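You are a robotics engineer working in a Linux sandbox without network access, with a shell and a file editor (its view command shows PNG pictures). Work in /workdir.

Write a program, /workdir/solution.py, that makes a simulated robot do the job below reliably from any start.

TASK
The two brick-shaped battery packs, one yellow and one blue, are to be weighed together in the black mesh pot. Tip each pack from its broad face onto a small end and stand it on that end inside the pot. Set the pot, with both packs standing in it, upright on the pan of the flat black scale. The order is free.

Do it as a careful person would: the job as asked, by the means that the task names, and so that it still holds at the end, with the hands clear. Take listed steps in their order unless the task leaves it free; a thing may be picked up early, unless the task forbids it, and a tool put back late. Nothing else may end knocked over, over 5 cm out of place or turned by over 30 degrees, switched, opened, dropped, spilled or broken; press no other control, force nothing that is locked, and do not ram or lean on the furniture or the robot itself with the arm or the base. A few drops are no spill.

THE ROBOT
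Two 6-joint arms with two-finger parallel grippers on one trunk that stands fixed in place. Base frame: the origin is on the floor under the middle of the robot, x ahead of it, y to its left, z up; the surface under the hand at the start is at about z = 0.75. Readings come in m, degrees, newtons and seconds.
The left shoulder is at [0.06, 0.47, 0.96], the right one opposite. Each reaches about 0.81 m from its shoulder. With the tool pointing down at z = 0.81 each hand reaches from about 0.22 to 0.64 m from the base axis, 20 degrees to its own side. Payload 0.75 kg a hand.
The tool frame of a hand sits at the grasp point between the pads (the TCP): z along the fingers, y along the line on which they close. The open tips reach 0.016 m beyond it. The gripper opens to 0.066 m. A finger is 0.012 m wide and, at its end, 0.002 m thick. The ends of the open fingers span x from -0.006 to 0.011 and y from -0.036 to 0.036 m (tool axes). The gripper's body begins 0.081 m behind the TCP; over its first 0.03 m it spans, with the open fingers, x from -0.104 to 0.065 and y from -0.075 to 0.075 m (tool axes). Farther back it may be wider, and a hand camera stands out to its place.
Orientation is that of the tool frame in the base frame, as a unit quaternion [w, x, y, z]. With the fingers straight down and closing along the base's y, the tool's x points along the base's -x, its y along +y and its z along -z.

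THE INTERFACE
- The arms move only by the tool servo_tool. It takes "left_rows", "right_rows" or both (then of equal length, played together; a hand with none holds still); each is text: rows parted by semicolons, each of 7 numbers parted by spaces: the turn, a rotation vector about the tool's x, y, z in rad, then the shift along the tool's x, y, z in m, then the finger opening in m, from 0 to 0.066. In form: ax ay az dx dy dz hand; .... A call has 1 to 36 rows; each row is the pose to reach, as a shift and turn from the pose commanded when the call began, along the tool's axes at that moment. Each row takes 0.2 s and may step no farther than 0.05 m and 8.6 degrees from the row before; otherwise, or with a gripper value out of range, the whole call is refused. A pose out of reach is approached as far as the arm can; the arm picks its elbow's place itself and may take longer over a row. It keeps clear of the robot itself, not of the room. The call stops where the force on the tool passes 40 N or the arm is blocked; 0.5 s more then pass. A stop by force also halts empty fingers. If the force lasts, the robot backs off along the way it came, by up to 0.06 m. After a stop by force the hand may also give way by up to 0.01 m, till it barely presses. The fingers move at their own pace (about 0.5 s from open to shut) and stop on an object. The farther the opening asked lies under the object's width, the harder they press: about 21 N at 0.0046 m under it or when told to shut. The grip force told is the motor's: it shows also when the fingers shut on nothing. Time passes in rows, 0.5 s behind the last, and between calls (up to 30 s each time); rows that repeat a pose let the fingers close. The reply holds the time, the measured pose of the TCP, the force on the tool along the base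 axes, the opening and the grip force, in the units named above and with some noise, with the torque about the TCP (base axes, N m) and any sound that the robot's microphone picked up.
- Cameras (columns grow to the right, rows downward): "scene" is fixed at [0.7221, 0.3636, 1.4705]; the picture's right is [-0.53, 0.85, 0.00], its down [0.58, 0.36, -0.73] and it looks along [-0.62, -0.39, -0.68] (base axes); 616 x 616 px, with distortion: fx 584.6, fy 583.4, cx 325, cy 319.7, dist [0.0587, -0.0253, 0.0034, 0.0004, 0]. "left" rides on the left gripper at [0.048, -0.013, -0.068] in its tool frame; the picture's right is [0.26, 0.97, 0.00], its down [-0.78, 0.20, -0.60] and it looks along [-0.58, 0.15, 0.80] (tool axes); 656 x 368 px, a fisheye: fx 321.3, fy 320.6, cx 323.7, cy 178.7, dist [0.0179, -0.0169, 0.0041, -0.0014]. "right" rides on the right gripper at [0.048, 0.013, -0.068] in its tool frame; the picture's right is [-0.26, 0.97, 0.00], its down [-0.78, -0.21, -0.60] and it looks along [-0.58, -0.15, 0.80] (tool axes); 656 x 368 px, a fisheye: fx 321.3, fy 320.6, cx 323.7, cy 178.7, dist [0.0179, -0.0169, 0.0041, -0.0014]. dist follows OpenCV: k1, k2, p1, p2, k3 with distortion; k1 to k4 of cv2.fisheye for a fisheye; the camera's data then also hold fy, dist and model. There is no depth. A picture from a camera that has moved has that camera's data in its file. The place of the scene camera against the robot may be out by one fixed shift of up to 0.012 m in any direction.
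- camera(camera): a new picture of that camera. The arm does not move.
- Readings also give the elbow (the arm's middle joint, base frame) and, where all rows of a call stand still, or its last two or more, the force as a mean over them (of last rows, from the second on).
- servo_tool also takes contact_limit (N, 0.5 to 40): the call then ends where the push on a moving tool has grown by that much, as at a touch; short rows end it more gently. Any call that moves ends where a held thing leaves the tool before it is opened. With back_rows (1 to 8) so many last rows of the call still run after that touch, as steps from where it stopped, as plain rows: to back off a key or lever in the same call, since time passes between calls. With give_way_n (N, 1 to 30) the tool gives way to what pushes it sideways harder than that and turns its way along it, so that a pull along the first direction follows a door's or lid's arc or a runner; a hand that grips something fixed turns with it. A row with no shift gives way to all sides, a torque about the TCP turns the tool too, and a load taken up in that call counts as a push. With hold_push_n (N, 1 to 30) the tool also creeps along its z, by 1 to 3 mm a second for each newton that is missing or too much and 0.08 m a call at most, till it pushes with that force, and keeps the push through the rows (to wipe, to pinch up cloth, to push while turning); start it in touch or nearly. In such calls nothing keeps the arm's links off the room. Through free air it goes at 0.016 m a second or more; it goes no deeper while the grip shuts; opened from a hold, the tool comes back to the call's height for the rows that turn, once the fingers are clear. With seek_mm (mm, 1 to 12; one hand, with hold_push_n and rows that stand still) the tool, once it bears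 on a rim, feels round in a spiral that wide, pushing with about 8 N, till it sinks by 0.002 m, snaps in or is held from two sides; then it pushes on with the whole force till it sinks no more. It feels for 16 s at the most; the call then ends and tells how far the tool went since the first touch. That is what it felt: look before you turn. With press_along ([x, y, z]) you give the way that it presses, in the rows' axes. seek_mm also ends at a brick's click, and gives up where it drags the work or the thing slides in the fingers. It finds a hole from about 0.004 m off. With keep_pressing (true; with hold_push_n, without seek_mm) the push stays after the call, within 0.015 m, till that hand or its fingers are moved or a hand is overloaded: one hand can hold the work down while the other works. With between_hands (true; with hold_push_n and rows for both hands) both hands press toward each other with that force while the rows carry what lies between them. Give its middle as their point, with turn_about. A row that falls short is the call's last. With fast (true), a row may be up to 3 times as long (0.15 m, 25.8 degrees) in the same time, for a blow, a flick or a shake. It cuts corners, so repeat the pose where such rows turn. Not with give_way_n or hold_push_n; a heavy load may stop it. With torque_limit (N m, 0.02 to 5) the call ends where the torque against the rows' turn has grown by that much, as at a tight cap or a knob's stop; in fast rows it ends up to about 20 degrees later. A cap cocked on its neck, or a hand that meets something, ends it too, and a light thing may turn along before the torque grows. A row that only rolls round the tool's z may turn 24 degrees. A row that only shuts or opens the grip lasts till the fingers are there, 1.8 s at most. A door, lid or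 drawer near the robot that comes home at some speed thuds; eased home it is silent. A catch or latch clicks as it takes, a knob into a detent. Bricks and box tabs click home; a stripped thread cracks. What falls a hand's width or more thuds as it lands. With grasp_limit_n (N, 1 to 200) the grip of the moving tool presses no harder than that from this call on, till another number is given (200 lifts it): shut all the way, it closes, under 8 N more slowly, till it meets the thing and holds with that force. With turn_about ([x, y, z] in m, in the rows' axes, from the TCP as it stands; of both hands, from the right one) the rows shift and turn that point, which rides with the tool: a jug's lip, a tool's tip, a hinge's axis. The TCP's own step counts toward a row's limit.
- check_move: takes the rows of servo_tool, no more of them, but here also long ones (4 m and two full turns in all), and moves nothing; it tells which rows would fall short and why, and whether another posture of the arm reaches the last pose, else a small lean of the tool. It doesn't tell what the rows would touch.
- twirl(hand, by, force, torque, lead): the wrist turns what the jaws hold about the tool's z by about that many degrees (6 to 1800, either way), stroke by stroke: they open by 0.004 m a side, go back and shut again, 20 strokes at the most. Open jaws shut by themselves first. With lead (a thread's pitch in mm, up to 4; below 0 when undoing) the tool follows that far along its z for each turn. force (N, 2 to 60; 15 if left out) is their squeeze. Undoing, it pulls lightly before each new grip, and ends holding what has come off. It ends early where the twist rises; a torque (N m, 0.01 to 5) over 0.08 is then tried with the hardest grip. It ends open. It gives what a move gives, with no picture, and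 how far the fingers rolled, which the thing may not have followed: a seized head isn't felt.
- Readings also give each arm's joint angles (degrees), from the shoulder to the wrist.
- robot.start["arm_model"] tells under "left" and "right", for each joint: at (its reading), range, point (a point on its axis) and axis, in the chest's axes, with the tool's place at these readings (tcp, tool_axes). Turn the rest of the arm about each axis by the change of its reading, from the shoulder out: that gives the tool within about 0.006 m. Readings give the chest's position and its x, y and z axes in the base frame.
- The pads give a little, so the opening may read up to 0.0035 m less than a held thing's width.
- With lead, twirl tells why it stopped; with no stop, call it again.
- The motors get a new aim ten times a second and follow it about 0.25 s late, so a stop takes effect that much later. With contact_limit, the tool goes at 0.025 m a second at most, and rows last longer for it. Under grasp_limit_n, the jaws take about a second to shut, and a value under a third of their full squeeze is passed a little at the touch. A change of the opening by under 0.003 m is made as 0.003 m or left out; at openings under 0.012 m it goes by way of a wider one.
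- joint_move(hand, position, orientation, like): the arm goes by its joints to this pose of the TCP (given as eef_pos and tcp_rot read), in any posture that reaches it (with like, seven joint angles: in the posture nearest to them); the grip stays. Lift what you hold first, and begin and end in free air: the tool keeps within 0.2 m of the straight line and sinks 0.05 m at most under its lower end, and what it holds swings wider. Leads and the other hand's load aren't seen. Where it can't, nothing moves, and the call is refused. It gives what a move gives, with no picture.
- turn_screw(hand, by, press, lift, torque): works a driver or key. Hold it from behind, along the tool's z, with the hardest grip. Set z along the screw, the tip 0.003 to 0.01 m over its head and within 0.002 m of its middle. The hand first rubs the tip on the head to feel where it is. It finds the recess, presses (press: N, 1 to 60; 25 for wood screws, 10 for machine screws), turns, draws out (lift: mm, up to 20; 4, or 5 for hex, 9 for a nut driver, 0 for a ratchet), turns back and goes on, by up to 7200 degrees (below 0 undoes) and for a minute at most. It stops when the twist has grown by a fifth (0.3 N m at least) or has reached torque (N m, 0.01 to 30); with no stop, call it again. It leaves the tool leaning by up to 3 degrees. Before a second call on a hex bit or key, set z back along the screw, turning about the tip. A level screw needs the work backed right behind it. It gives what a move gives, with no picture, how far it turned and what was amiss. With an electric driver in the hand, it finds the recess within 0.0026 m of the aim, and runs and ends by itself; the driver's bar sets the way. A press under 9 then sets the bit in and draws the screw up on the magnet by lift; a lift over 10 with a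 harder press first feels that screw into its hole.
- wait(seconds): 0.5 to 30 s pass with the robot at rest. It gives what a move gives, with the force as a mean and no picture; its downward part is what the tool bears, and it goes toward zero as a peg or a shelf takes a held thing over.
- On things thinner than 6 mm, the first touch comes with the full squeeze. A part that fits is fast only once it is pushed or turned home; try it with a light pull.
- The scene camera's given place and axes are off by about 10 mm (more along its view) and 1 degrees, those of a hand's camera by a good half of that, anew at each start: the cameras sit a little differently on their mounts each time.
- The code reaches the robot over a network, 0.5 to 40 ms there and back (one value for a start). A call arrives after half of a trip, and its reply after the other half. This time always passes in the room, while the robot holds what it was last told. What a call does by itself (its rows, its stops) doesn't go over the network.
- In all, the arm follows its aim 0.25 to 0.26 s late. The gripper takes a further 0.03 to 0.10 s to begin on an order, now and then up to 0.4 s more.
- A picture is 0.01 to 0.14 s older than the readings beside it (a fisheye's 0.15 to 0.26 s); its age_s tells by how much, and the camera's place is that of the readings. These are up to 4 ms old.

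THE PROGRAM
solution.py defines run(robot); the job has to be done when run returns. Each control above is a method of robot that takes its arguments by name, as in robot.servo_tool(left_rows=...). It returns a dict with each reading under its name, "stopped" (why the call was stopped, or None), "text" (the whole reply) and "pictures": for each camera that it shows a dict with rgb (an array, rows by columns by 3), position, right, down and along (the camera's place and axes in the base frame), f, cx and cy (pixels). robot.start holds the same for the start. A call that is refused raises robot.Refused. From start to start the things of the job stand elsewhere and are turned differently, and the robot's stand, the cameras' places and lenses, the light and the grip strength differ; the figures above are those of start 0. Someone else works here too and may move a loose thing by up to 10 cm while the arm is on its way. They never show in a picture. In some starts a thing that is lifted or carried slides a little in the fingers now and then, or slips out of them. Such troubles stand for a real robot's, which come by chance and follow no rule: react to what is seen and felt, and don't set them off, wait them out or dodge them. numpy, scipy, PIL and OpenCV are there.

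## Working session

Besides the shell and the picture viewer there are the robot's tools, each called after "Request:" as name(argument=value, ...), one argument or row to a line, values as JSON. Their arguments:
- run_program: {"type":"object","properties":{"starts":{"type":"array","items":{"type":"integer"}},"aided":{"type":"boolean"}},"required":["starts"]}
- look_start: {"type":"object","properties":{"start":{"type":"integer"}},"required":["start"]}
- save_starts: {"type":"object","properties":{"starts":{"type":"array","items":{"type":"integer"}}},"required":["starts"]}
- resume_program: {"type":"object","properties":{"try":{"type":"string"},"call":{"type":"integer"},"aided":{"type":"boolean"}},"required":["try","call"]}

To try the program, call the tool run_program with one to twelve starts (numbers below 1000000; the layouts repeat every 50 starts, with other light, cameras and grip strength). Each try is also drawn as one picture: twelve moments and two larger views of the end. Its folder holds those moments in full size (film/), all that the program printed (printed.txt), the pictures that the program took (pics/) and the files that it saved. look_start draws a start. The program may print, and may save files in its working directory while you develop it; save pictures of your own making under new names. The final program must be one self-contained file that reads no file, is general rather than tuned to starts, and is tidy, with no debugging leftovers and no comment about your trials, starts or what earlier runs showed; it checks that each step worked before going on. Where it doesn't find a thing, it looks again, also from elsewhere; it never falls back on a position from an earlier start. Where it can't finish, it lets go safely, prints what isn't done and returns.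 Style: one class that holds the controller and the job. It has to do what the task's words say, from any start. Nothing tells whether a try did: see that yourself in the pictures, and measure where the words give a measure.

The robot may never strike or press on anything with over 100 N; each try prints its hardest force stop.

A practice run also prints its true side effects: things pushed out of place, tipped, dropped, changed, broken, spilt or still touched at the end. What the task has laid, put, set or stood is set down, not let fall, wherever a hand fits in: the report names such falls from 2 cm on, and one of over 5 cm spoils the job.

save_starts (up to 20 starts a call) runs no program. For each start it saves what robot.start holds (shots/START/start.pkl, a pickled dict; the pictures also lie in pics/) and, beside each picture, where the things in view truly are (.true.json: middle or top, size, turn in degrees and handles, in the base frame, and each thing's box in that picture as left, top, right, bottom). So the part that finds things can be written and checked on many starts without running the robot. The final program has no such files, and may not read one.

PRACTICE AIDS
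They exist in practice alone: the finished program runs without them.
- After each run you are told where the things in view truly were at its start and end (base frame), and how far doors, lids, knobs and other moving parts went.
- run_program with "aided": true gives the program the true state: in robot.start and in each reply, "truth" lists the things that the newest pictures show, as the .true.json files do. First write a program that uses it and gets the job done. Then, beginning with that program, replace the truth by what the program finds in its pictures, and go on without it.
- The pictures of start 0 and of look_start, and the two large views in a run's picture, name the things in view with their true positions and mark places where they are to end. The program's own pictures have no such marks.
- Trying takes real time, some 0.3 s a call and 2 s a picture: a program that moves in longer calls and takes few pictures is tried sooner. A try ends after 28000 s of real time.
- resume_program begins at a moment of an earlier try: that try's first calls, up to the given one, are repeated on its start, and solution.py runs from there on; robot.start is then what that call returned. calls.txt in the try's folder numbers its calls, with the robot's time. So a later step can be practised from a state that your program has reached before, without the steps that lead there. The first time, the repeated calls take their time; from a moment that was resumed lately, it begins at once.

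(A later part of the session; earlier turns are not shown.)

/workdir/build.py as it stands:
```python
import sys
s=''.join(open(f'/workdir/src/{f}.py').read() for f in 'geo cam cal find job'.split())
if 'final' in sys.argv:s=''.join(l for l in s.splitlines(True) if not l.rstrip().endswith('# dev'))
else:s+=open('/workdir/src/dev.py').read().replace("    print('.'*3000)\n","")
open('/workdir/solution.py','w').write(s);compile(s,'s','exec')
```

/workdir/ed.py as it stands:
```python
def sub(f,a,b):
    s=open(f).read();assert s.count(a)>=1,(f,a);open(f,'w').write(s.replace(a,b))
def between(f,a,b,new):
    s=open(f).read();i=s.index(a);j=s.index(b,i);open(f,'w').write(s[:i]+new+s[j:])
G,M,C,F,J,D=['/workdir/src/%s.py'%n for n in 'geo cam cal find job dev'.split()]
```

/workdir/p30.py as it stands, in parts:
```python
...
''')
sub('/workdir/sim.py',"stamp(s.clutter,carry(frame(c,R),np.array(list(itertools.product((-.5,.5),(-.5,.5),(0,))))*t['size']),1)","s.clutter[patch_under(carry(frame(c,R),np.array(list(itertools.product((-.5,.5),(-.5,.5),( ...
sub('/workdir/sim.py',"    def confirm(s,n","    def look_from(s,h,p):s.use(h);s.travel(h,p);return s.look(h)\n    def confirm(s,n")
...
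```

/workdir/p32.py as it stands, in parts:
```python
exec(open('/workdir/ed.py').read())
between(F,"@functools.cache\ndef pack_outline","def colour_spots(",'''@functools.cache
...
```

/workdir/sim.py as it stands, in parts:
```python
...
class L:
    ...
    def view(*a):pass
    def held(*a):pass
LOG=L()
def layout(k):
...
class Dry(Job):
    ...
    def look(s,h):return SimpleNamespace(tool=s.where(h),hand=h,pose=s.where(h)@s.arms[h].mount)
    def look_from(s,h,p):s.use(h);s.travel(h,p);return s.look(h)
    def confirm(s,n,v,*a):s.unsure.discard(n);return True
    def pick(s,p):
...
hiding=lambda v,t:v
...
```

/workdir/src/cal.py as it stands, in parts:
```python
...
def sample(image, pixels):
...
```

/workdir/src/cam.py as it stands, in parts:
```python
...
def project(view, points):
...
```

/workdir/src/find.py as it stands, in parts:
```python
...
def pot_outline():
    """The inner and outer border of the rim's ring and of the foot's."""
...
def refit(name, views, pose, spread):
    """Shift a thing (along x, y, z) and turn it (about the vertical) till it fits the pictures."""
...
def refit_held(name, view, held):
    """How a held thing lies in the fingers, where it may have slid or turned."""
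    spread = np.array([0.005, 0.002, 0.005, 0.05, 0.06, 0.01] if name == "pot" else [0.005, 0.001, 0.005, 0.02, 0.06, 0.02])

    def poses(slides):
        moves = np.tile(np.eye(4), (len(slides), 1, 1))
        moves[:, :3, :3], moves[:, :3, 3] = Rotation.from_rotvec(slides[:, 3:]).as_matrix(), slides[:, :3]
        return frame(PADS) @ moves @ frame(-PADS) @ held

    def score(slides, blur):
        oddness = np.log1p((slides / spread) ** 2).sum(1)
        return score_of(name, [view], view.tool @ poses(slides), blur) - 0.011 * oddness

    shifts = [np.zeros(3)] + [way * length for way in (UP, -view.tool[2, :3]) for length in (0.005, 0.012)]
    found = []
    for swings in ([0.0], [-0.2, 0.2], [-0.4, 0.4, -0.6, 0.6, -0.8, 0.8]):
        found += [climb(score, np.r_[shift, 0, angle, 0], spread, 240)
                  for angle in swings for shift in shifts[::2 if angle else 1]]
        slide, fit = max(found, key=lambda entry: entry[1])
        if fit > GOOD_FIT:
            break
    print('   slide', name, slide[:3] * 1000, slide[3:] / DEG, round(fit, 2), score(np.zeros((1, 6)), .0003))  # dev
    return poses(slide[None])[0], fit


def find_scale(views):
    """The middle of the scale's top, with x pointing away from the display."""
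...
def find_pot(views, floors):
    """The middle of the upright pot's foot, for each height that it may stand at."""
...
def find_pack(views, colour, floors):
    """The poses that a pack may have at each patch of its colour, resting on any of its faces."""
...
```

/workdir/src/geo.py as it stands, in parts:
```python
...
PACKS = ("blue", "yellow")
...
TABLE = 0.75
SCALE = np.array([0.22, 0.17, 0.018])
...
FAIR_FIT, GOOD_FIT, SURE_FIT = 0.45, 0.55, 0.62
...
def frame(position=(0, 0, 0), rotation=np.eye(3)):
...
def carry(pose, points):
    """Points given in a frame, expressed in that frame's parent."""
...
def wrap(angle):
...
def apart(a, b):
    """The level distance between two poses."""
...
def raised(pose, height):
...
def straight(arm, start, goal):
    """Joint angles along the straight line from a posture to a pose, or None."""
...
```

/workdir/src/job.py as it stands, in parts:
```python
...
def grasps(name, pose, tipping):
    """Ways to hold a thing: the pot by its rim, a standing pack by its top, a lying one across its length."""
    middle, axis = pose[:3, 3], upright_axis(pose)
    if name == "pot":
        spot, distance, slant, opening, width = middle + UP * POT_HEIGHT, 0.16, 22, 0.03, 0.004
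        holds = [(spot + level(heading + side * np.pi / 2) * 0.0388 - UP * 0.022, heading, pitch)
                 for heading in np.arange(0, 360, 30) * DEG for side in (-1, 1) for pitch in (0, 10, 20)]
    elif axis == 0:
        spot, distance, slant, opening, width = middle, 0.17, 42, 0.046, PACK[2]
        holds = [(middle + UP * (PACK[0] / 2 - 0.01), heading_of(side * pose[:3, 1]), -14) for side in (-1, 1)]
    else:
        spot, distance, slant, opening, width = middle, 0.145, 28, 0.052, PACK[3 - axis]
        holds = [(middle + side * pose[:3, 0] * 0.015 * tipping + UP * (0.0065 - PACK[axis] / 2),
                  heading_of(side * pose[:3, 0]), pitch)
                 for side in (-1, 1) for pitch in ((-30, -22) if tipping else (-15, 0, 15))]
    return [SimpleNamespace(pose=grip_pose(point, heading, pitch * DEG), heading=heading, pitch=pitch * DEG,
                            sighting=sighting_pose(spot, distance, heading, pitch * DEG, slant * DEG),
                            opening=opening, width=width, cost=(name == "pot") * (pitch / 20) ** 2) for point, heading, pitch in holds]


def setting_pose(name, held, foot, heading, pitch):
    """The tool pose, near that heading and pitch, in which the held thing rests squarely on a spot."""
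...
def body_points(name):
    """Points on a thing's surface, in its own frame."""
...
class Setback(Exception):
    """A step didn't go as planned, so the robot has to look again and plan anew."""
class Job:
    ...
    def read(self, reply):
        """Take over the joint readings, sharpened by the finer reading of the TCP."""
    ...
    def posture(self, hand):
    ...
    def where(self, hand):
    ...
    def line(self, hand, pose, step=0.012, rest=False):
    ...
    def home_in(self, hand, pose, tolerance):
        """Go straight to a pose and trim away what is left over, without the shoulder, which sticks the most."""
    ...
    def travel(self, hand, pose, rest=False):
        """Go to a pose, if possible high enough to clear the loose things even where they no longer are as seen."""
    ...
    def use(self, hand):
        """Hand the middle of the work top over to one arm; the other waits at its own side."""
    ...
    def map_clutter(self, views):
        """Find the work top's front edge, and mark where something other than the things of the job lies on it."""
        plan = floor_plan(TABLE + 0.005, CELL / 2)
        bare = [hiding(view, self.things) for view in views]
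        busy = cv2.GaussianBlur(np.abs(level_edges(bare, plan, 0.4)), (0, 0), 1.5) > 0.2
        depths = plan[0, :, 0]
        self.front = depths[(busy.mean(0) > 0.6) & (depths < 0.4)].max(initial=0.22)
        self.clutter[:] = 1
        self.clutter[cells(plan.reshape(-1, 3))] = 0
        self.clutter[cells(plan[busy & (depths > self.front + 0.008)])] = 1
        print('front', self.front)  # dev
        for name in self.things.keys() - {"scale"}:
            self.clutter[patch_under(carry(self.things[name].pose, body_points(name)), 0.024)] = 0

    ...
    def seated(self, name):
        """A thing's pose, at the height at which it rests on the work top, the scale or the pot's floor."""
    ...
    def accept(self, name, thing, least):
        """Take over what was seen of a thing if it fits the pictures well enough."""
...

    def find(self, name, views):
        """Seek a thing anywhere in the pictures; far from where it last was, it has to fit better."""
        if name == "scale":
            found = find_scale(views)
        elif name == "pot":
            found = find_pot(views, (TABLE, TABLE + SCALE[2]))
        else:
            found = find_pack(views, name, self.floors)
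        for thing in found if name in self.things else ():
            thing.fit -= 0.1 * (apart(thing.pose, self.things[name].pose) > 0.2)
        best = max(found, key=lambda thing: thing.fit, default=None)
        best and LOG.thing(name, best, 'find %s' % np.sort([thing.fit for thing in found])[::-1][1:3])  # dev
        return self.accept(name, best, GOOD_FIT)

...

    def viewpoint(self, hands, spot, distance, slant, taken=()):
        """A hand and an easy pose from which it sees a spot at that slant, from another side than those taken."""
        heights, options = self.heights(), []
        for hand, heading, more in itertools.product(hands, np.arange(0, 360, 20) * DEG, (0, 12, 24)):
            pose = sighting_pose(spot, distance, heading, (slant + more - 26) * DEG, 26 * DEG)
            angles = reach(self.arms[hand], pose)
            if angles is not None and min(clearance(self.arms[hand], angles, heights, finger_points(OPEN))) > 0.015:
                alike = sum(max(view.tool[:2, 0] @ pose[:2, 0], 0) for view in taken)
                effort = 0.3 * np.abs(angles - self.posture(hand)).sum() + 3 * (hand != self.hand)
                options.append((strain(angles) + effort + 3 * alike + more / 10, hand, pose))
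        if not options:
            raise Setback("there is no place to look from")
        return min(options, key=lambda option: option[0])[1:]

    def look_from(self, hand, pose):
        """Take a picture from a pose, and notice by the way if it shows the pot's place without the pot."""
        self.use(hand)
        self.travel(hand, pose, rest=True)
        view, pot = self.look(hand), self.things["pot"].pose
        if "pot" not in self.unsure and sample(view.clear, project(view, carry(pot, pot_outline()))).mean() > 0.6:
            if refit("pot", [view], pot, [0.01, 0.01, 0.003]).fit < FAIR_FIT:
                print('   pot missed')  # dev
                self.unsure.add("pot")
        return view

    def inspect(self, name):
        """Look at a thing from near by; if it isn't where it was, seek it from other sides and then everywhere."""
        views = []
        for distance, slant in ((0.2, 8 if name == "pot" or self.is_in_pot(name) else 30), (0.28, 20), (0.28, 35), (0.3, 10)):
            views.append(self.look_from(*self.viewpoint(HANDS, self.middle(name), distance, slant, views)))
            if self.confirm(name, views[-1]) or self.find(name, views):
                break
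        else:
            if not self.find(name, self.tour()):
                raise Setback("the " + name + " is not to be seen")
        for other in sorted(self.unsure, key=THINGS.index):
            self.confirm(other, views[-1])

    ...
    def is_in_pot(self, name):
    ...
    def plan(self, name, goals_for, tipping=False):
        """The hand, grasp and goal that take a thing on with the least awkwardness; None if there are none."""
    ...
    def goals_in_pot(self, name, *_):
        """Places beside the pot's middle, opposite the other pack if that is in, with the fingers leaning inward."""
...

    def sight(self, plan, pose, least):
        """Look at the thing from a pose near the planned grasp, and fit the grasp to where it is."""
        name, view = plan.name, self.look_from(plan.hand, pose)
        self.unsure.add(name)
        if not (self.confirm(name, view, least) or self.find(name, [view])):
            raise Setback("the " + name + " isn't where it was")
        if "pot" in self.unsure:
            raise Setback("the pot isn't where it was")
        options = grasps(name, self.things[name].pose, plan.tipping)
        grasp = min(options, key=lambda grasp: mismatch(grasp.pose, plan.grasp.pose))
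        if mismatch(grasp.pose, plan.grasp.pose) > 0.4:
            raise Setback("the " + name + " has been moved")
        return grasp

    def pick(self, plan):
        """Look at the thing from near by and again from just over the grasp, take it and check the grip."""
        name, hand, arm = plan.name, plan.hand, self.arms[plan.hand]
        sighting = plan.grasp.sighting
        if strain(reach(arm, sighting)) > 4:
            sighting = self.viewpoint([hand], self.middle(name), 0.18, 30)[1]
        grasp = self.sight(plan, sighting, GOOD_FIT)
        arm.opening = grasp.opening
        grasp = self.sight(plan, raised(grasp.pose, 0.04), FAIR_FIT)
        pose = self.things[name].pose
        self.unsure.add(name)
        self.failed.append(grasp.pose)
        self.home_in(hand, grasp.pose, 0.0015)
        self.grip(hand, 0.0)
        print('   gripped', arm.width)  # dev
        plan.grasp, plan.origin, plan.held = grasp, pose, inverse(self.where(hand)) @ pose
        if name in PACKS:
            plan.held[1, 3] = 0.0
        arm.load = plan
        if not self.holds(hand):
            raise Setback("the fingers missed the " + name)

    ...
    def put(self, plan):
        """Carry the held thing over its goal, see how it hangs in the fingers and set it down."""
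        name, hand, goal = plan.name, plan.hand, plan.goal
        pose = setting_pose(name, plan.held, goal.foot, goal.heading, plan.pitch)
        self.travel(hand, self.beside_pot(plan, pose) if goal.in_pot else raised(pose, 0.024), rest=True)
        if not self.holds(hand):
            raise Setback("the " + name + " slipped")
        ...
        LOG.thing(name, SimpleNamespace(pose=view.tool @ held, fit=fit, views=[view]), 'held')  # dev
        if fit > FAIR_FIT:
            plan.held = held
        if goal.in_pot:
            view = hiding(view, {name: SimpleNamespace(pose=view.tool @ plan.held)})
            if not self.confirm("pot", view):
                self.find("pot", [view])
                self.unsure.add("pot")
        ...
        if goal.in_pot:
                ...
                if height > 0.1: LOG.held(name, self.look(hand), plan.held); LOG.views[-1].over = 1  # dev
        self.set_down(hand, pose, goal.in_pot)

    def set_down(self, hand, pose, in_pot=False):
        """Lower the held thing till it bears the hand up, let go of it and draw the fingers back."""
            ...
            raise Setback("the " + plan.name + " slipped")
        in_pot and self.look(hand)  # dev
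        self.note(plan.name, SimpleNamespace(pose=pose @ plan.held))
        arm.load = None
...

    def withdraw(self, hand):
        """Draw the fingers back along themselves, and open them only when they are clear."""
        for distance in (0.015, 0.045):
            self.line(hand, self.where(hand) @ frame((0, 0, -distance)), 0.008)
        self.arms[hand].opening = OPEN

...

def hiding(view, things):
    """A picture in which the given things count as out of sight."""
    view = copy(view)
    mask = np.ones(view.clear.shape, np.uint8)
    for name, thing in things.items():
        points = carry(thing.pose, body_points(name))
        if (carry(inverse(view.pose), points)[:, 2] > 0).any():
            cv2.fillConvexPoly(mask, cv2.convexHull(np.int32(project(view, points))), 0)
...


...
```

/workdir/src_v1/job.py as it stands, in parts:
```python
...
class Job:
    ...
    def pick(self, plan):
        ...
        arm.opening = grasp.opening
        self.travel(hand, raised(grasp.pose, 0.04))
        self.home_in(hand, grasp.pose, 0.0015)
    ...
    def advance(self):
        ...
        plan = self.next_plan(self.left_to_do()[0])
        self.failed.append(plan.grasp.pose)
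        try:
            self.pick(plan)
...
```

View /workdir/m.png

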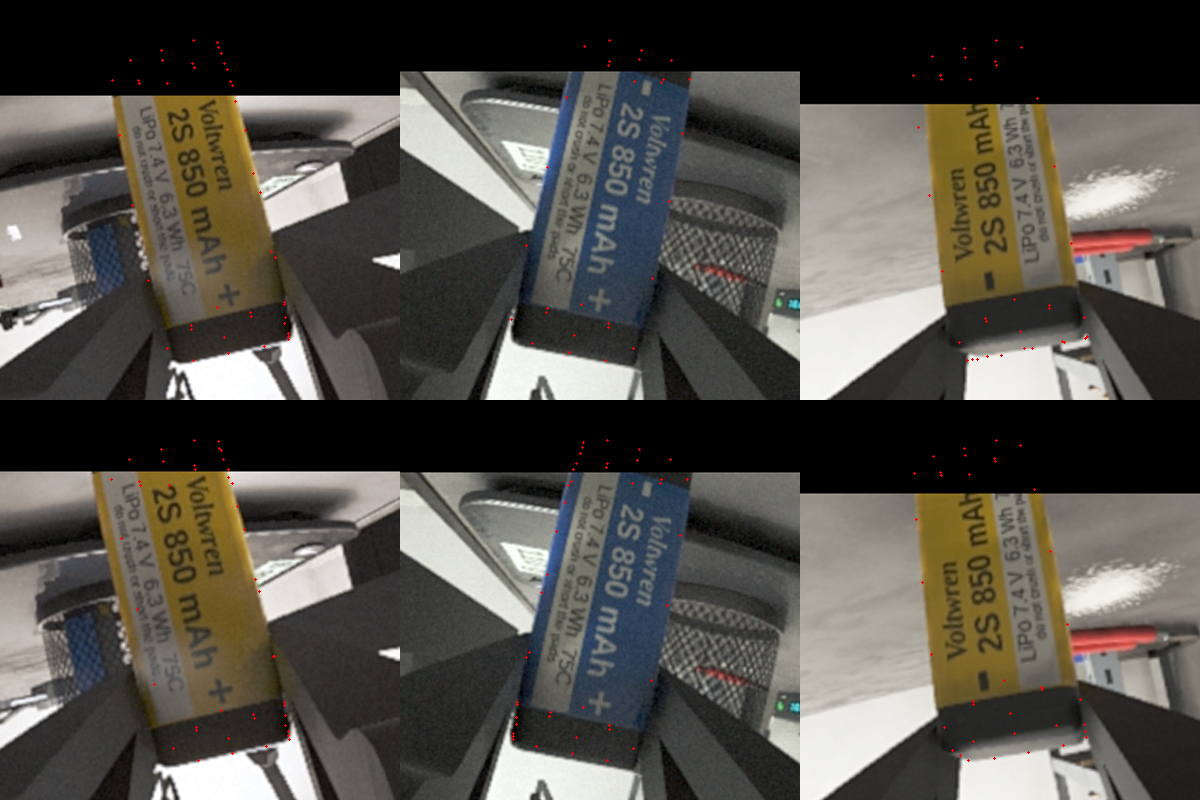

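```bash
cd /workdir && cat > p33.py <<'EOF'
exec(open('/workdir/ed.py').read())
sub(F,"- 0.011 * oddness","- 0.014 * oddness")
sub(F,"for length in (0.005, 0.012)]","for length in (0.006, 0.015)]")
sub(F,"for swings in ([0.0], [-0.2, 0.2], [-0.4, 0.4, -0.6, 0.6, -0.8, 0.8]):","for swings in ([0.0], [-0.2, 0.2], [-0.4, 0.4]):")
sub(J,"pose[:3, 0] * 0.015 * tipping","pose[:3, 0] * 0.006 * tipping")
between(J,"    def find(self","    def viewpoint(",'''    def find(self, name, views, least=GOOD_FIT):
        """Seek a thing anywhere in the pictures; far from where it last was, it has to fit better."""
        if name == "scale":
            found = find_scale(views)
        elif name == "pot":
            found = find_pot(views, (TABLE, TABLE + SCALE[2]))
        else:
            found = find_pack(views, name, self.floors)
        for thing in found if name in self.things else ():
            thing.fit -= 0.1 * (apart(thing.pose, self.things[name].pose) > 0.2)
        best = max(found, key=lambda thing: thing.fit, default=None)
        best and LOG.thing(name, best, 'find %s' % np.sort([thing.fit for thing in found])[::-1][1:3])  # dev
        return self.accept(name, best, least)

    def fit_in_place(self, name, view):
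        """How a picture shows a thing near the pose that it last had."""
        spread = {"scale": [0.008, 0.008, 0.003, 0.05], "pot": [0.01, 0.01, 0.003]}.get(name, [0.008, 0.008, 0.004, 0.4])
        if name == "scale":
            view = hiding(view, {"pot": self.things["pot"].pose})
        seen = refit(name, [view], self.seated(name), spread)
        LOG.thing(name, seen, 'confirm')  # dev
        return seen

    def locate(self, name, views):
        """Sharpen a thing's pose by the last picture or, failing a sure fit there, seek it in all of them."""
        seen = self.fit_in_place(name, views[-1])
        doubtful = seen.fit < (FAIR_FIT if self.is_in_pot(name) else SURE_FIT)
        return (doubtful and self.find(name, views, max(seen.fit, GOOD_FIT))) or self.accept(name, seen, FAIR_FIT)

    def check_pot(self, view):
        """Notice if a picture shows the pot's place without the pot."""
        if self.fit_in_place("pot", view).fit < FAIR_FIT:
            self.unsure.add("pot")

''')
between(J,"    def look_from(","    def inspect(",'''    def look_from(self, hand, pose):
        """Take a picture from a pose, and keep an eye on the pot by the way."""
        self.use(hand)
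        self.travel(hand, pose, rest=True)
        view, outline = self.look(hand), carry(self.things["pot"].pose, pot_outline())
        if "pot" not in self.unsure and sample(view.clear, project(view, outline)).mean() > 0.6:
            self.check_pot(view)
        return view

''')
sub(J,"if self.confirm(name, views[-1]) or self.find(name, views):","if self.locate(name, views):")
sub(J,"            self.confirm(other, views[-1])","            self.accept(other, self.fit_in_place(other, views[-1]), FAIR_FIT if self.is_in_pot(other) else GOOD_FIT)")
between(J,"    def sight(","        options = grasps(name, self.things[name].pose, plan.tipping)",'''    def sight(self, plan, pose):
        """Look at the thing from a pose near the planned grasp, and fit the grasp to where it is."""
        name = plan.name
        self.unsure.add(name)
        self.locate(name, [self.look_from(plan.hand, pose)])
        if self.unsure:
            raise Setback("the " + min(self.unsure) + " isn't where it was")
''')
sub(J,"        grasp = self.sight(plan, sighting, GOOD_FIT)","        self.failed.append(plan.grasp.pose)\n        grasp = self.sight(plan, sighting)")
sub(J,"raised(grasp.pose, 0.04), FAIR_FIT)","raised(grasp.pose, 0.04))")
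sub(J,"        self.failed.append(grasp.pose)\n","        self.failed[-1] = grasp.pose\n")
between(J,"        if fit > FAIR_FIT:\n            plan.held","        self.set_down(hand, pose, goal.in_pot)",'''        if fit > FAIR_FIT:
            plan.held = held
        elif name in PACKS:
            raise Setback("the " + name + " hangs badly in the fingers")
        pose = self.lower_into_pot(plan, view) if goal.in_pot else setting_pose(name, plan.held, goal.foot, goal.heading, plan.pitch)
''')
sub(J,"    def set_down(",'''    def lower_into_pot(self, plan, view):
        """Aim anew by a picture of the pot, look again from over its rim, and bring the held pack part way down."""
        name, hand = plan.name, plan.hand
        before = self.things["pot"].pose
        self.unsure.add("pot")
        if not self.locate("pot", [hiding(view, {name: view.tool @ plan.held})]) or apart(self.things["pot"].pose, before) > 0.015:
            raise Setback("the pot isn't where it was")
        goal = min(self.goals_in_pot(name), key=lambda other: abs(wrap(other.heading - plan.goal.heading)))
        pose = setting_pose(name, plan.held, goal.foot, goal.heading, plan.pitch)
        self.travel(hand, raised(pose, goal.rise))
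        self.home_in(hand, raised(pose, 0.102), 0.0015)
        view = self.look(hand)
        LOG.held(name, view, plan.held); LOG.views[-1].over = 1  # dev
        self.check_pot(hiding(view, {name: view.tool @ plan.held}))
        if "pot" in self.unsure:
            raise Setback("the pot isn't where it was")
        self.unsure |= {"pot", *filter(self.is_in_pot, PACKS)}
        for height in (0.076, 0.045):
            self.home_in(hand, raised(pose, height), 0.0015)
        return pose

    def set_down(''')
sub(J,"        in_pot and self.look(hand)  # dev\n","")
sub(J,'''            self.line(hand, self.where(hand) @ frame((0, 0, -distance)), 0.008)
''','''            pose = self.where(hand) @ frame((0, 0, -distance))
            if straight(self.arms[hand], self.posture(hand), pose) is not None:
                self.line(hand, pose, 0.008)
''')
sub(J,"Draw the fingers back along themselves, and open","Draw the fingers back along themselves as far as the arm allows, and open")
sub(J,"bare = [hiding(view, self.things) for view in views]","bare = [hiding(view, {name: thing.pose for name, thing in self.things.items()}) for view in views]")
sub(J,'''def hiding(view, things):
    """A picture in which the given things count as out of sight."""''','''def hiding(view, poses):
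    """A picture in which the things with the given poses count as out of sight."""''')
sub(J,'''    for name, thing in things.items():
        points = carry(thing.pose, body_points(name))
        if (carry(inv''','''    for name, pose in poses.items():
        points = carry(pose, body_points(name))
        if (carry(inv''')
S='/workdir/sim.py'
sub(S,"    def confirm(s,n,v,*a):s.unsure.discard(n);return True","    def fit_in_place(s,n,v):return SimpleNamespace(pose=s.things[n].pose,fit=1)")
sub(S,"    def held(*a):pass","    def held(*a):pass\n    views=[SimpleNamespace()]")
EOF
python p33.py && python build.py && python sim.py 2>&1 | cut -c1-200
```

```text
0 OK  pot:r 0.8(368,-120) | blue:lT 1.8(280,29) | blue:rI 0.3 | yellow:rT 1.8(389,-270) | yellow:rI 0.3 626 2s []
1 OK  pot:r 1.4(368,-120) | blue:lT 1.5(280,29) | blue:rI 0.3 | yellow:rT 1.2(419,-330) | yellow:rI 0.3 605 2s []
2 OK  pot:l 2.0(300,39) | pot:r 0.5(368,-120) | blue:lT 1.9(280,29) | blue:rI 0.3 | yellow:rT 1.4(430,-439) | yellow:rI 0.4 703 5s []
3 OK  pot:l 2.1(340,39) | pot:r 0.5(418,-120) | blue:lT 2.3(319,19) | blue:rI 0.2 | yellow:rT 1.2(479,-289) | yellow:rI 0.4 722 4s []
4 OK  pot:l 2.3(340,39) | pot:r 0.5(418,-120) | blue:lT 2.6(330,29) | blue:rI 0.6 | yellow:rT 0.9(460,-389) | yellow:rI 0.4 750 5s []
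5 OK  pot:r 0.6(368,-170) | blue:lT 1.8(280,29) | blue:rI 0.3 | yellow:rT 1.5(430,-439) | yellow:rI 0.4 588 2s []
6 OK  pot:r 2.4(368,-120) | blue:lT 1.6(280,29) | blue:rI 0.3 | yellow:rT 1.1(419,-270) | yellow:rI 0.3 624 2s []
7 OK  pot:r 0.9(418,-170) | blue:lT 1.3(360,-29) | blue:rI 0.2 | yellow:rT 2.0(430,-439) | yellow:rI 0.4 599 2s []
8 OK  pot:r 3.6(368,-120) | blue:lT 2.0(280,29) | blue:rI 0.3 | yellow:rT 1.7(419,-409) | yellow:rI 0.4 621 2s []
9 OK  pot:r 2.5(368,-120) | blue:lT 1.9(280,29) | blue:rI 0.3 | yellow:rT 1.2(409,-270) | yellow:rI 0.3 630 2s []
10 OK  pot:l 2.1(300,39) | pot:r 0.5(368,-120) | blue:lT 1.9(280,29) | blue:rI 0.3 | yellow:rT 1.3(430,-360) | yellow:rI 0.4 684 5s []
11 OK  pot:l 2.4(368,-70) | blue:lT 4.2(280,70) | blue:rI 2.0 | yellow:rT 1.1(469,-280) | yellow:rI 0.3 612 2s []
12 OK  pot:l 1.9(300,39) | pot:r 0.5(368,-120) | blue:lT 1.5(280,29) | blue:rI 0.3 | yellow:rT 1.3(419,-310) | yellow:rI 0.3 729 5s []
13 OK  pot:l 2.2(300,39) | pot:r 0.5(368,-120) | blue:lT 1.9(280,29) | blue:rI 0.3 | yellow:rT 0.9(490,-430) | yellow:rI 0.5 685 5s []
14 OK  pot:l 3.7(340,79) | pot:r 1.2(418,-70) | blue:lT 4.3(319,59) | blue:rI 2.6 | yellow:r 0.3(349,-259) | yellow:rT 1.4(389,-219) | yellow:rI 0.8 811 5s []
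15 OK  pot:r 1.5(368,-120) | blue:lT 2.2(280,29) | blue:rI 0.3 | yellow:rT 1.0(449,-360) | yellow:rI 0.4 602 2s []
16 OK  pot:r 1.8(368,-120) | blue:lT 2.4(280,59) | blue:rI 0.5 | yellow:rT 3.2(400,-289) | yellow:rI 0.3 619 2s []
17 OK  pot:r 0.4(368,-120) | blue:lT 2.9(280,59) | blue:rI 0.5 | yellow:rT 0.9(449,-340) | yellow:rI 0.3 596 2s []
18 OK  pot:r 2.3(418,-120) | blue:lT 2.3(319,19) | blue:rI 0.2 | yellow:rT 0.8(469,-330) | yellow:rI 0.4 606 2s []
19 OK  pot:r 1.9(368,-70) | blue:lT 3.3(280,70) | blue:rI 2.0 | yellow:rT 1.6(379,-300) | yellow:rI 0.4 654 2s []
20 OK  pot:r 0.6(368,-170) | blue:lT 1.2(280,29) | blue:rI 0.3 | yellow:r 3.3(370,-340) | yellow:rT 1.2(430,-319) | yellow:rI 0.3 701 3s []
21 OK  pot:r 1.2(368,-70) | blue:lT 3.1(280,70) | blue:rI 2.0 | yellow:rT 1.5(379,-239) | yellow:rI 0.4 633 2s []
22 OK  pot:r 1.9(418,-170) | blue:lT 1.9(330,0) | blue:rI 0.3 | yellow:r 2.4(409,-340) | yellow:rT 1.5(449,-340) | yellow:rI 0.3 673 2s []
23 OK  pot:r 1.5(368,-120) | blue:lT 2.5(280,29) | blue:rI 0.3 | yellow:rT 1.2(449,-430) | yellow:rI 0.4 612 2s []
24 OK  pot:r 1.3(418,-120) | blue:lT 2.1(330,29) | blue:rI 0.6 | yellow:rT 0.8(460,-340) | yellow:rI 0.3 644 2s []
25 OK  pot:l 1.9(300,39) | pot:r 0.5(368,-120) | blue:lT 1.9(280,29) | blue:rI 0.3 | yellow:rT 1.3(400,-270) | yellow:rI 0.3 720 5s []
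26 OK  pot:r 0.5(368,-120) | blue:l 0.1(400,180) | blue:lT 1.4(280,59) | blue:rI 0.5 | yellow:rT 1.2(439,-389) | yellow:rI 0.4 658 3s []
27 OK  pot:r 2.9(368,-170) | blue:lT 1.6(280,29) | blue:rI 0.3 | yellow:rT 1.3(439,-389) | yellow:rI 0.4 626 2s []
28 OK  pot:l 2.0(300,39) | pot:r 0.5(368,-120) | blue:lT 2.5(280,59) | blue:rI 0.5 | yellow:rT 0.9(439,-270) | yellow:rI 0.4 723 5s []
29 OK  pot:l 2.4(368,-70) | blue:lT 4.8(280,70) | blue:rI 2.0 | yellow:r 0.1(349,-239) | yellow:rT 1.0(370,-219) | yellow:rI 0.3 697 2s []
```

Request:
run_program(
  starts=[23,26,27,28,29,0],
  aided=true,
)

```text
start 23: the program ran to its end; ended at 401 s after 204 calls; force stops 0; side effects: none; picture: runs/020_start23/film.png
truly, at the start (base frame, m): yellow battery pack middle [0.364, -0.439, 0.76], turned -129.0 degrees; pen pot top [0.245, 0.12, 0.754], turned -71.0 degrees; blue battery pack middle [0.415, 0.324, 0.76], turned -70.0 degrees; pen pot middle [0.245, 0.12, 0.799], turned -71.0 degrees; parts scale pan top [0.368, -0.12, 0.768], turned -90.0 degrees; parts scale middle [0.35, -0.12, 0.759], turned -90.0 degrees; parts scale tare button middle [0.264, -0.175, 0.769], slid to -0.0 (shut 0.0, open 0.002); orange propeller middle [0.523, -0.023, 0.753], turned 13.0 degrees; orange propeller middle [0.505, 0.025, 0.753], turned -62.0 degrees; brushless motor middle [0.499, 0.168, 0.762], turned -70.0 degrees; brushless motor middle [0.512, 0.119, 0.762], turned -25.0 degrees; usb stick middle [0.593, -0.005, 0.754], turned -75.0 degrees; brushless motor middle [0.531, 0.074, 0.762], turned -170.0 degrees; brushless motor middle [0.549, 0.166, 0.762], turned 60.0 degrees; throttle dial middle [0.682, -0.226, 0.787], turned to 0.0 degrees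 (shut 0.0, open 180.0); alcohol spray trigger middle [0.754, -0.015, 0.93], turned to -0.0 degrees (shut 0.0, open 20.0)
truly, at the end (base frame, m): yellow battery pack middle [0.385, -0.126, 0.807], turned 179.0 degrees; pen pot top [0.371, -0.115, 0.772], turned -122.0 degrees; blue battery pack middle [0.358, -0.103, 0.807], turned -1.0 degrees; pen pot middle [0.371, -0.115, 0.817], turned -122.0 degrees; parts scale pan top [0.368, -0.12, 0.768], turned -90.0 degrees; parts scale tare button middle [0.264, -0.175, 0.769], slid to -0.0 (shut 0.0, open 0.002); parts scale middle [0.35, -0.12, 0.759], turned -90.0 degrees; wireless mouse middle [0.614, 0.357, 0.765], turned -87.0 degrees; brushless motor middle [0.499, 0.168, 0.762], turned -70.0 degrees; wireless keyboard middle [0.612, 0.598, 0.755], turned -88.0 degrees
truly, parts that move: parts scale tare button slides from 0 (shut) to 2 (open) mm: -0 at the start, -0 to -0 on the way, -0 at the end; throttle dial turns from 0 (shut) to 180 (open) degrees: 0 at the start, 0 to 0 on the way, 0 at the end; alcohol spray trigger turns from 0 (shut) to 20 (open) degrees: -0 at the start, -0 to -0 on the way, -0 at the end; mouse menu button slides from 0 (shut) to 1 (open) mm: -0 at the start, -0 to -0 on the way, -0 at the end; keypad enter key slides from 0 (shut) to 1 (open) mm: -0 at the start, -0 to -0 on the way, -0 at the end; printer door turns from 0 (shut) to 115 (open) degrees: 0 at the start, 0 to 0 on the way, 0 at the end; keypad point key slides from 0 (shut) to 1 (open) mm: -0 at the start, -0 to -0 on the way, -0 at the end; keypad zero key slides from 0 (shut) to 1 (open) mm: -0 at the start, -0 to -0 on the way, -0 at the end
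                                                                                                                                                                                                                                                                                                                                                                                                                                                                                                                                                                                                                                                                                                                                                                                                                                                                                                                                                                                                                                                                                                                                                                                                                                                                                                                                                                                                                                                                                                                                                                                                                                                                                                                                                                                                                                                                                                                                                                                                                                                                                                                                                                                                                                                                                                                                                                                                                                                                                                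                                                                                                  .

start 26: the program ran to its end; ended at 416 s after 213 calls; force stops 0; side effects: none; picture: runs/020_start26/film.png
truly, at the start (base frame, m): yellow battery pack middle [0.358, -0.401, 0.76], turned -15.0 degrees; pen pot top [0.235, 0.064, 0.754], turned 170.0 degrees; blue battery pack middle [0.418, 0.181, 0.76], turned 124.0 degrees; pen pot middle [0.235, 0.064, 0.799], turned 170.0 degrees; parts scale pan top [0.368, -0.12, 0.768], turned -90.0 degrees; parts scale tare button middle [0.264, -0.175, 0.769], slid to -0.0 (shut 0.0, open 0.002); parts scale middle [0.35, -0.12, 0.759], turned -90.0 degrees; brushless motor middle [0.512, 0.119, 0.762], turned -25.0 degrees; brushless motor middle [0.499, 0.168, 0.762], turned -70.0 degrees; orange propeller middle [0.505, 0.025, 0.753], turned -62.0 degrees; brushless motor middle [0.531, 0.074, 0.762], turned -170.0 degrees; brushless motor middle [0.549, 0.166, 0.762], turned 60.0 degrees; orange propeller middle [0.523, -0.023, 0.753], turned 13.0 degrees; usb stick middle [0.593, -0.005, 0.754], turned -75.0 degrees; steel parts dish middle [0.638, 0.1, 0.771], turned -90.0 degrees; throttle dial middle [0.682, -0.226, 0.787], turned to 0.0 degrees (shut 0.0, open 180.0)
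truly, at the end (base frame, m): yellow battery pack middle [0.359, -0.105, 0.807], turned -95.0 degrees; pen pot top [0.37, -0.118, 0.772], turned 145.0 degrees; blue battery pack middle [0.384, -0.131, 0.807], turned 85.0 degrees; pen pot middle [0.37, -0.118, 0.817], turned 145.0 degrees; parts scale pan top [0.368, -0.12, 0.768], turned -90.0 degrees; vented cover middle [0.369, 0.67, 0.796], turned -90.0 degrees; drone frame middle [0.365, 0.687, 0.78], turned -90.0 degrees; parts scale tare button middle [0.264, -0.175, 0.769], slid to -0.0 (shut 0.0, open 0.002); parts scale middle [0.35, -0.12, 0.759], turned -90.0 degrees; brushless motor middle [0.499, 0.168, 0.762], turned -70.0 degrees; brushless motor middle [0.549, 0.166, 0.762], turned 60.0 degrees
truly, parts that move: parts scale tare button slides from 0 (shut) to 2 (open) mm: -0 at the start, -0 to -0 on the way, -0 at the end; throttle dial turns from 0 (shut) to 180 (open) degrees: 0 at the start, 0 to 0 on the way, 0 at the end; keypad enter key slides from 0 (shut) to 1 (open) mm: -0 at the start, -0 to -0 on the way, -0 at the end; mouse menu button slides from 0 (shut) to 1 (open) mm: -0 at the start, -0 to -0 on the way, -0 at the end; printer door turns from 0 (shut) to 115 (open) degrees: 0 at the start, 0 to 0 on the way, 0 at the end; alcohol spray trigger turns from 0 (shut) to 20 (open) degrees: -0 at the start, -0 to -0 on the way, -0 at the end; keypad point key slides from 0 (shut) to 1 (open) mm: -0 at the start, -0 to -0 on the way, -0 at the end; keypad zero key slides from 0 (shut) to 1 (open) mm: -0 at the start, -0 to -0 on the way, -0 at the end
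                                                                                                                                                                                                                                                                                                                                                                                                                                                                                                                                                                                                                                                                                                                                                                                                                                                                                                                                                                                                                                                                                                                                                                                                                                                                                                                                                                                                                                                                                                                                                                                                                                                                                                                                                                                                                                                                                                                                                                                                                                                                                                                                                                                                                                                                                                                                                                                                                                                                                                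                                                                                                  .

start 27: the program ran to its end; ended at 386 s after 190 calls; force stops 0; side effects: none; picture: runs/020_start27/film.png
truly, at the start (base frame, m): yellow battery pack middle [0.369, -0.398, 0.76], turned 107.0 degrees; pen pot top [0.353, 0.11, 0.754], turned -5.0 degrees; blue battery pack middle [0.474, 0.195, 0.76], turned -118.0 degrees; pen pot middle [0.353, 0.11, 0.799], turned -5.0 degrees; parts scale pan top [0.368, -0.17, 0.768], turned -90.0 degrees; parts scale middle [0.35, -0.17, 0.759], turned -90.0 degrees; parts scale tare button middle [0.264, -0.225, 0.769], slid to -0.0 (shut 0.0, open 0.002); throttle dial middle [0.682, -0.276, 0.787], turned to 0.0 degrees (shut 0.0, open 180.0); orange propeller middle [0.523, -0.073, 0.753], turned 13.0 degrees; brushless motor middle [0.499, 0.118, 0.762], turned -70.0 degrees; brushless motor middle [0.512, 0.069, 0.762], turned -25.0 degrees; orange propeller middle [0.505, -0.025, 0.753], turned -62.0 degrees; brushless motor middle [0.549, 0.116, 0.762], turned 60.0 degrees; usb stick middle [0.593, -0.055, 0.754], turned -75.0 degrees; brushless motor middle [0.531, 0.024, 0.762], turned -170.0 degrees; alcohol spray trigger middle [0.754, -0.065, 0.93], turned to -0.0 degrees (shut 0.0, open 20.0)
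truly, at the end (base frame, m): yellow battery pack middle [0.358, -0.157, 0.807], turned -90.0 degrees; pen pot top [0.368, -0.17, 0.772], turned -4.0 degrees; blue battery pack middle [0.383, -0.182, 0.807], turned -90.0 degrees; pen pot middle [0.368, -0.17, 0.817], turned -4.0 degrees; parts scale pan top [0.368, -0.17, 0.768], turned -90.0 degrees; parts scale tare button middle [0.264, -0.225, 0.769], slid to -0.0 (shut 0.0, open 0.002); parts scale middle [0.35, -0.17, 0.759], turned -90.0 degrees; brushless motor middle [0.499, 0.118, 0.762], turned -70.0 degrees
truly, parts that move: parts scale tare button slides from 0 (shut) to 2 (open) mm: -0 at the start, -0 to -0 on the way, -0 at the end; throttle dial turns from 0 (shut) to 180 (open) degrees: 0 at the start, 0 to 0 on the way, 0 at the end; alcohol spray trigger turns from 0 (shut) to 20 (open) degrees: -0 at the start, -0 to -0 on the way, -0 at the end; keypad enter key slides from 0 (shut) to 1 (open) mm: -0 at the start, -0 to -0 on the way, -0 at the end; keypad point key slides from 0 (shut) to 1 (open) mm: -0 at the start, -0 to -0 on the way, -0 at the end; mouse menu button slides from 0 (shut) to 1 (open) mm: -0 at the start, -0 to -0 on the way, -0 at the end; mouse main button slides from 0 (shut) to 1 (open) mm: -0 at the start, -0 to -0 on the way, -0 at the end; printer door turns from 0 (shut) to 115 (open) degrees: 0 at the start, 0 to 0 on the way, 0 at the end
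                                                                                                                                                                                                                                                                                                                                                                                                                                                                                                                                                                                                                                                                                                                                                                                                                                                                                                                                                                                                                                                                                                                                                                                                                                                                                                                                                                                                                                                                                                                                                                                                                                                                                                                                                                                                                                                                                                                                                                                                                                                                                                                                                                                                                                                                                                                                                                                                                                                                                                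                                                                                                  .

start 28: the program ran to its end; ended at 433 s after 207 calls; force stops 0; side effects: none; picture: runs/020_start28/film.png
truly, at the start (base frame, m): yellow battery pack middle [0.398, -0.275, 0.76], turned 16.0 degrees; pen pot top [0.276, 0.169, 0.754], turned 21.0 degrees; blue battery pack middle [0.459, 0.297, 0.76], turned 123.0 degrees; pen pot middle [0.276, 0.169, 0.799], turned 21.0 degrees; parts scale pan top [0.368, -0.12, 0.768], turned -90.0 degrees; parts scale middle [0.35, -0.12, 0.759], turned -90.0 degrees; parts scale tare button middle [0.264, -0.175, 0.769], slid to -0.0 (shut 0.0, open 0.002); orange propeller middle [0.523, -0.023, 0.753], turned 13.0 degrees; orange propeller middle [0.505, 0.025, 0.753], turned -62.0 degrees; brushless motor middle [0.531, 0.074, 0.762], turned -170.0 degrees; brushless motor middle [0.512, 0.119, 0.762], turned -25.0 degrees; usb stick middle [0.593, -0.005, 0.754], turned -75.0 degrees; brushless motor middle [0.499, 0.168, 0.762], turned -70.0 degrees; brushless motor middle [0.549, 0.166, 0.762], turned 60.0 degrees; throttle dial middle [0.682, -0.226, 0.787], turned to 0.0 degrees (shut 0.0, open 180.0); steel parts dish middle [0.638, 0.1, 0.771], turned -90.0 degrees
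truly, at the end (base frame, m): yellow battery pack middle [0.382, -0.124, 0.807], turned 91.0 degrees; pen pot top [0.367, -0.116, 0.772], turned -15.0 degrees; blue battery pack middle [0.354, -0.105, 0.807], turned -89.0 degrees; pen pot middle [0.367, -0.116, 0.817], turned -15.0 degrees; parts scale pan top [0.368, -0.12, 0.768], turned -90.0 degrees; parts scale tare button middle [0.264, -0.175, 0.769], slid to -0.0 (shut 0.0, open 0.002); keypad zero key middle [0.573, 0.447, 0.755], slid to -0.0 (shut 0.0, open 0.001); keypad point key middle [0.574, 0.419, 0.755], slid to -0.0 (shut 0.0, open 0.001); keypad enter key middle [0.584, 0.401, 0.756], slid to -0.0 (shut 0.0, open 0.001); keypad one key middle [0.591, 0.457, 0.756], slid to -0.0 (shut 0.0, open 0.001); keypad two key middle [0.591, 0.439, 0.756], slid to -0.0 (shut 0.0, open 0.001); keypad three key middle [0.592, 0.42, 0.756], slid to -0.0 (shut 0.0, open 0.001); keypad four key middle [0.609, 0.458, 0.757], slid to -0.0 (shut 0.0, open 0.001); keypad five key middle [0.609, 0.439, 0.757], slid to -0.0 (shut 0.0, open 0.001); parts scale middle [0.35, -0.12, 0.759], turned -90.0 degrees; keypad six key middle [0.61, 0.421, 0.757], slid to -0.0 (shut 0.0, open 0.001)
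truly, parts that move: parts scale tare button slides from 0 (shut) to 2 (open) mm: -0 at the start, -0 to -0 on the way, -0 at the end; throttle dial turns from 0 (shut) to 180 (open) degrees: 0 at the start, 0 to 0 on the way, 0 at the end; keypad enter key slides from 0 (shut) to 1 (open) mm: -0 at the start, -0 to -0 on the way, -0 at the end; mouse menu button slides from 0 (shut) to 1 (open) mm: -0 at the start, -0 to -0 on the way, -0 at the end; printer door turns from 0 (shut) to 115 (open) degrees: 0 at the start, 0 to 0 on the way, 0 at the end; keypad point key slides from 0 (shut) to 1 (open) mm: -0 at the start, -0 to -0 on the way, -0 at the end; keypad zero key slides from 0 (shut) to 1 (open) mm: -0 at the start, -0 to -0 on the way, -0 at the end; right arrow key slides from 0 (shut) to 1 (open) mm: -0 at the start, -0 to -0 on the way, -0 at the end
                                                                                                                                                                                                                                                                                                                                                                                                                                                                                                                                                                                                                                                                                                                                                                                                                                                                                                                                                                                                                                                                                                                                                                                                                                                                                                                                                                                                                                                                                                                                                                              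                                                                                                                                                                                                                                                                                                                                                                                                                                                                                                                                                                                                                                                                                                                                                                                                                                                                                                                                                                                                                    .

start 29: the program ran to its end; ended at 479 s after 231 calls; force stops 0; side effects: none; picture: runs/020_start29/film.png
truly, at the start (base frame, m): yellow battery pack middle [0.353, -0.231, 0.76], turned -133.0 degrees; pen pot top [0.381, 0.224, 0.754], turned -96.0 degrees; blue battery pack middle [0.271, 0.391, 0.76], turned -130.0 degrees; pen pot middle [0.381, 0.224, 0.799], turned -96.0 degrees; parts scale pan top [0.368, -0.07, 0.768], turned -90.0 degrees; parts scale middle [0.35, -0.07, 0.759], turned -90.0 degrees; parts scale tare button middle [0.264, -0.125, 0.769], slid to -0.0 (shut 0.0, open 0.002); brushless motor middle [0.499, 0.218, 0.762], turned -70.0 degrees; orange propeller middle [0.523, 0.027, 0.753], turned 13.0 degrees; brushless motor middle [0.512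, 0.169, 0.762], turned -25.0 degrees; orange propeller middle [0.505, 0.075, 0.753], turned -62.0 degrees; brushless motor middle [0.549, 0.216, 0.762], turned 60.0 degrees; brushless motor middle [0.531, 0.124, 0.762], turned -170.0 degrees; usb stick middle [0.593, 0.045, 0.754], turned -75.0 degrees; insulating tape middle [0.632, 0.325, 0.759], turned -90.0 degrees; wireless mouse middle [0.614, 0.407, 0.765], turned -87.0 degrees
truly, at the end (base frame, m): yellow battery pack middle [0.38, -0.072, 0.807], turned 132.0 degrees; pen pot top [0.367, -0.063, 0.772], turned -162.0 degrees; blue battery pack middle [0.352, -0.053, 0.807], turned 126.0 degrees; pen pot middle [0.367, -0.063, 0.817], turned -162.0 degrees; parts scale pan top [0.368, -0.07, 0.768], turned -90.0 degrees; vented cover middle [0.369, 0.72, 0.796], turned -90.0 degrees; drone frame middle [0.365, 0.737, 0.78], turned -90.0 degrees; parts scale tare button middle [0.264, -0.125, 0.769], slid to -0.0 (shut 0.0, open 0.002); brushless motor middle [0.499, 0.218, 0.762], turned -70.0 degrees; brushless motor middle [0.512, 0.169, 0.762], turned -25.0 degrees; brushless motor middle [0.549, 0.216, 0.762], turned 60.0 degrees; parts scale middle [0.35, -0.07, 0.759], turned -90.0 degrees; printer door middle [0.695, -0.572, 0.915], turned to 0.0 degrees (shut 0.0, open 115.0); pliers middle [0.583, -0.678, 0.758], turned -22.0 degrees
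truly, parts that move: parts scale tare button slides from 0 (shut) to 2 (open) mm: -0 at the start, -0 to -0 on the way, -0 at the end; printer door turns from 0 (shut) to 115 (open) degrees: 0 at the start, 0 to 0 on the way, 0 at the end; throttle dial turns from 0 (shut) to 180 (open) degrees: 0 at the start, 0 to 0 on the way, 0 at the end; alcohol spray trigger turns from 0 (shut) to 20 (open) degrees: -0 at the start, -0 to -0 on the way, -0 at the end; charger start button slides from 0 (shut) to 2 (open) mm: -0 at the start, -0 to -0 on the way, -0 at the end; keypad point key slides from 0 (shut) to 1 (open) mm: -0 at the start, -0 to -0 on the way, -0 at the end; keypad enter key slides from 0 (shut) to 1 (open) mm: -0 at the start, -0 to -0 on the way, -0 at the end; keypad zero key slides from 0 (shut) to 1 (open) mm: -0 at the start, -0 to -0 on the way, -0 at the end
                                                                                                                                                                                                                                                                                                                                                                                                                                                                                                                                                                                                                                                                                                                                                                                                                                                                                                                                                                                                                                                                                                                                                                                                                                                                                                                                                                                                                                                                                                                                                                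                                                                                                                                                                                                                                                                                                                                                                                                                                                                                                                                                                                                                                                                                                                                                                                                                                                                                                                                                                                                                                  .

start 0: the program ran to its end; ended at 400 s after 195 calls; force stops 0; side effects: none; picture: runs/020_start0/film.png
truly, at the start (base frame, m): yellow battery pack middle [0.285, -0.329, 0.76], turned -138.0 degrees; pen pot top [0.244, 0.093, 0.754], turned -154.0 degrees; blue battery pack middle [0.277, 0.327, 0.76], turned -90.0 degrees; pen pot middle [0.244, 0.093, 0.799], turned -154.0 degrees; parts scale pan top [0.368, -0.12, 0.768], turned -90.0 degrees; parts scale middle [0.35, -0.12, 0.759], turned -90.0 degrees; parts scale tare button middle [0.264, -0.175, 0.769], slid to -0.0 (shut 0.0, open 0.002); orange propeller middle [0.523, -0.023, 0.753], turned 13.0 degrees; orange propeller middle [0.505, 0.025, 0.753], turned -62.0 degrees; brushless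 motor middle [0.499, 0.168, 0.762], turned -70.0 degrees; brushless motor middle [0.512, 0.119, 0.762], turned -25.0 degrees; brushless motor middle [0.531, 0.074, 0.762], turned -170.0 degrees; usb stick middle [0.593, -0.005, 0.754], turned -75.0 degrees; brushless motor middle [0.549, 0.166, 0.762], turned 60.0 degrees; throttle dial middle [0.682, -0.226, 0.787], turned to 0.0 degrees (shut 0.0, open 180.0); steel parts dish middle [0.638, 0.1, 0.771], turned -90.0 degrees
truly, at the end (base frame, m): yellow battery pack middle [0.382, -0.131, 0.807], turned 102.0 degrees; pen pot top [0.371, -0.118, 0.772], turned 172.0 degrees; blue battery pack middle [0.358, -0.106, 0.807], turned -78.0 degrees; pen pot middle [0.371, -0.118, 0.817], turned 172.0 degrees; parts scale pan top [0.368, -0.12, 0.768], turned -90.0 degrees; parts scale tare button middle [0.264, -0.175, 0.769], slid to -0.0 (shut 0.0, open 0.002); parts scale middle [0.35, -0.12, 0.759], turned -90.0 degrees; brushless motor middle [0.499, 0.168, 0.762], turned -70.0 degrees
truly, parts that move: parts scale tare button slides from 0 (shut) to 2 (open) mm: -0 at the start, -0 to -0 on the way, -0 at the end; throttle dial turns from 0 (shut) to 180 (open) degrees: 0 at the start, 0 to 0 on the way, 0 at the end; mouse menu button slides from 0 (shut) to 1 (open) mm: -0 at the start, -0 to -0 on the way, -0 at the end; keypad enter key slides from 0 (shut) to 1 (open) mm: -0 at the start, -0 to -0 on the way, -0 at the end; printer door turns from 0 (shut) to 115 (open) degrees: 0 at the start, 0 to 0 on the way, 0 at the end; keypad plus key slides from 0 (shut) to 1 (open) mm: -0 at the start, -0 to -0 on the way, -0 at the end; keypad point key slides from 0 (shut) to 1 (open) mm: -0 at the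 start, -0 to -0 on the way, -0 at the end; keypad zero key slides from 0 (shut) to 1 (open) mm: -0 at the start, -0 to -0 on the way, -0 at the end
                                                                                                                                                                                                                                                                                                                                                                                                                                                                                                                                                                                                                                                                                                                                                                                                                                                                                                                                                                                                                                                                                                                                                                                                                                                                                                                                                                                                                                                                                                                                                                                                                                                                                                                                                                                                                                                                                                                                                                                                                                                                                                                                                                                                                                                                                                                                           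                                                                                                                                                                                                                                                       .
```

```bash
cd /workdir && python summ.py 020; python e13.py 020
```

```text
020_start0 Done. peak MB 358 | pr1 bl2 bl4 br0 yr2 yr0 | cp 0.55 hp 0.65 cs 0.47 ck 0.20 hk 0.62
       #107 the blue isn't where it was
020_start23 Done. peak MB 364 | pr1 bl2 bl2 br0 yr1 yr0 | cp 0.63 hp 0.54 cs 0.43 ck 0.23 hk 0.69
       #110 stopped in row 6 (left hand): the held thing left the tool; the co
020_start26 Done. peak MB 358 | pr0 bl8 bl0 bl2 br0 yr1 yr0 | cp 0.65 hp 0.70 cs 0.47 ck 0.62 hk 0.63
020_start27 Done. peak MB 364 | pr3 bl2 br0 yr1 yr0 | cp 0.56 hp 0.56 cs 0.52 ck 0.57 hk 0.55
020_start28 Done. peak MB 359 | pl2 pr1 bl3 br1 yr7 yr0 yr1 yr0 | cp 0.32 hp 0.51 cs 0.40 ck 0.57 hk 0.56
       #89 the pot has been moved
020_start29 Done. peak MB 365 | pl3 pl3 pr1 bl5 br2 yr0 yr1 yr0 | cp 0.29 hp 0.57 cs 0.56 ck 0.57 hk 0.57
       #89 the pot has been moved
020_start0 92 pot [-2.06  4.65 -2.37] [ 2.95  2.32 -1.35] gauge [ 2.31  0.46 -1.51] 0.65
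020_start23 96 pot [-5.22 -0.42 -2.62] [-1.75 -1.93 -1.29] gauge [-4.65 -3.36 -0.2 ] 0.54
020_start23 127 tip [1.79 0.49 2.07] [-4.06 -4.85 -0.76] gauge [-4.65 -3.36 -0.2 ] 0.73
020_start26 92 pot [-6.16  7.36 -0.71] [-2.86  2.73  0.32] gauge [-3.68  1.52 -1.68] 0.70
020_start26 195 top [-2.62  2.87  5.34] [-2.78  3.66 -0.81] gauge [-3.68  1.52 -1.68] 0.82
pot 7 mean [1.85 0.82 1.38 0.66 2.21 4.68 0.6 ]  max  [5.59 2.65 2.62 1.35 4.12 6.78 0.7 ] minfit 0.51
tip 12 mean [1.58 2.05 1.06 0.92 2.72 2.98 0.69]  max  [ 8.08  8.23  2.42  2.39 10.79  8.41  0.76] minfit 0.55
top 27 mean [0.87 1.23 1.38 1.2  1.18 1.81 0.67]  max  [3.11 3.24 5.34 2.83 5.45 6.2  0.82] minfit 0.57
```

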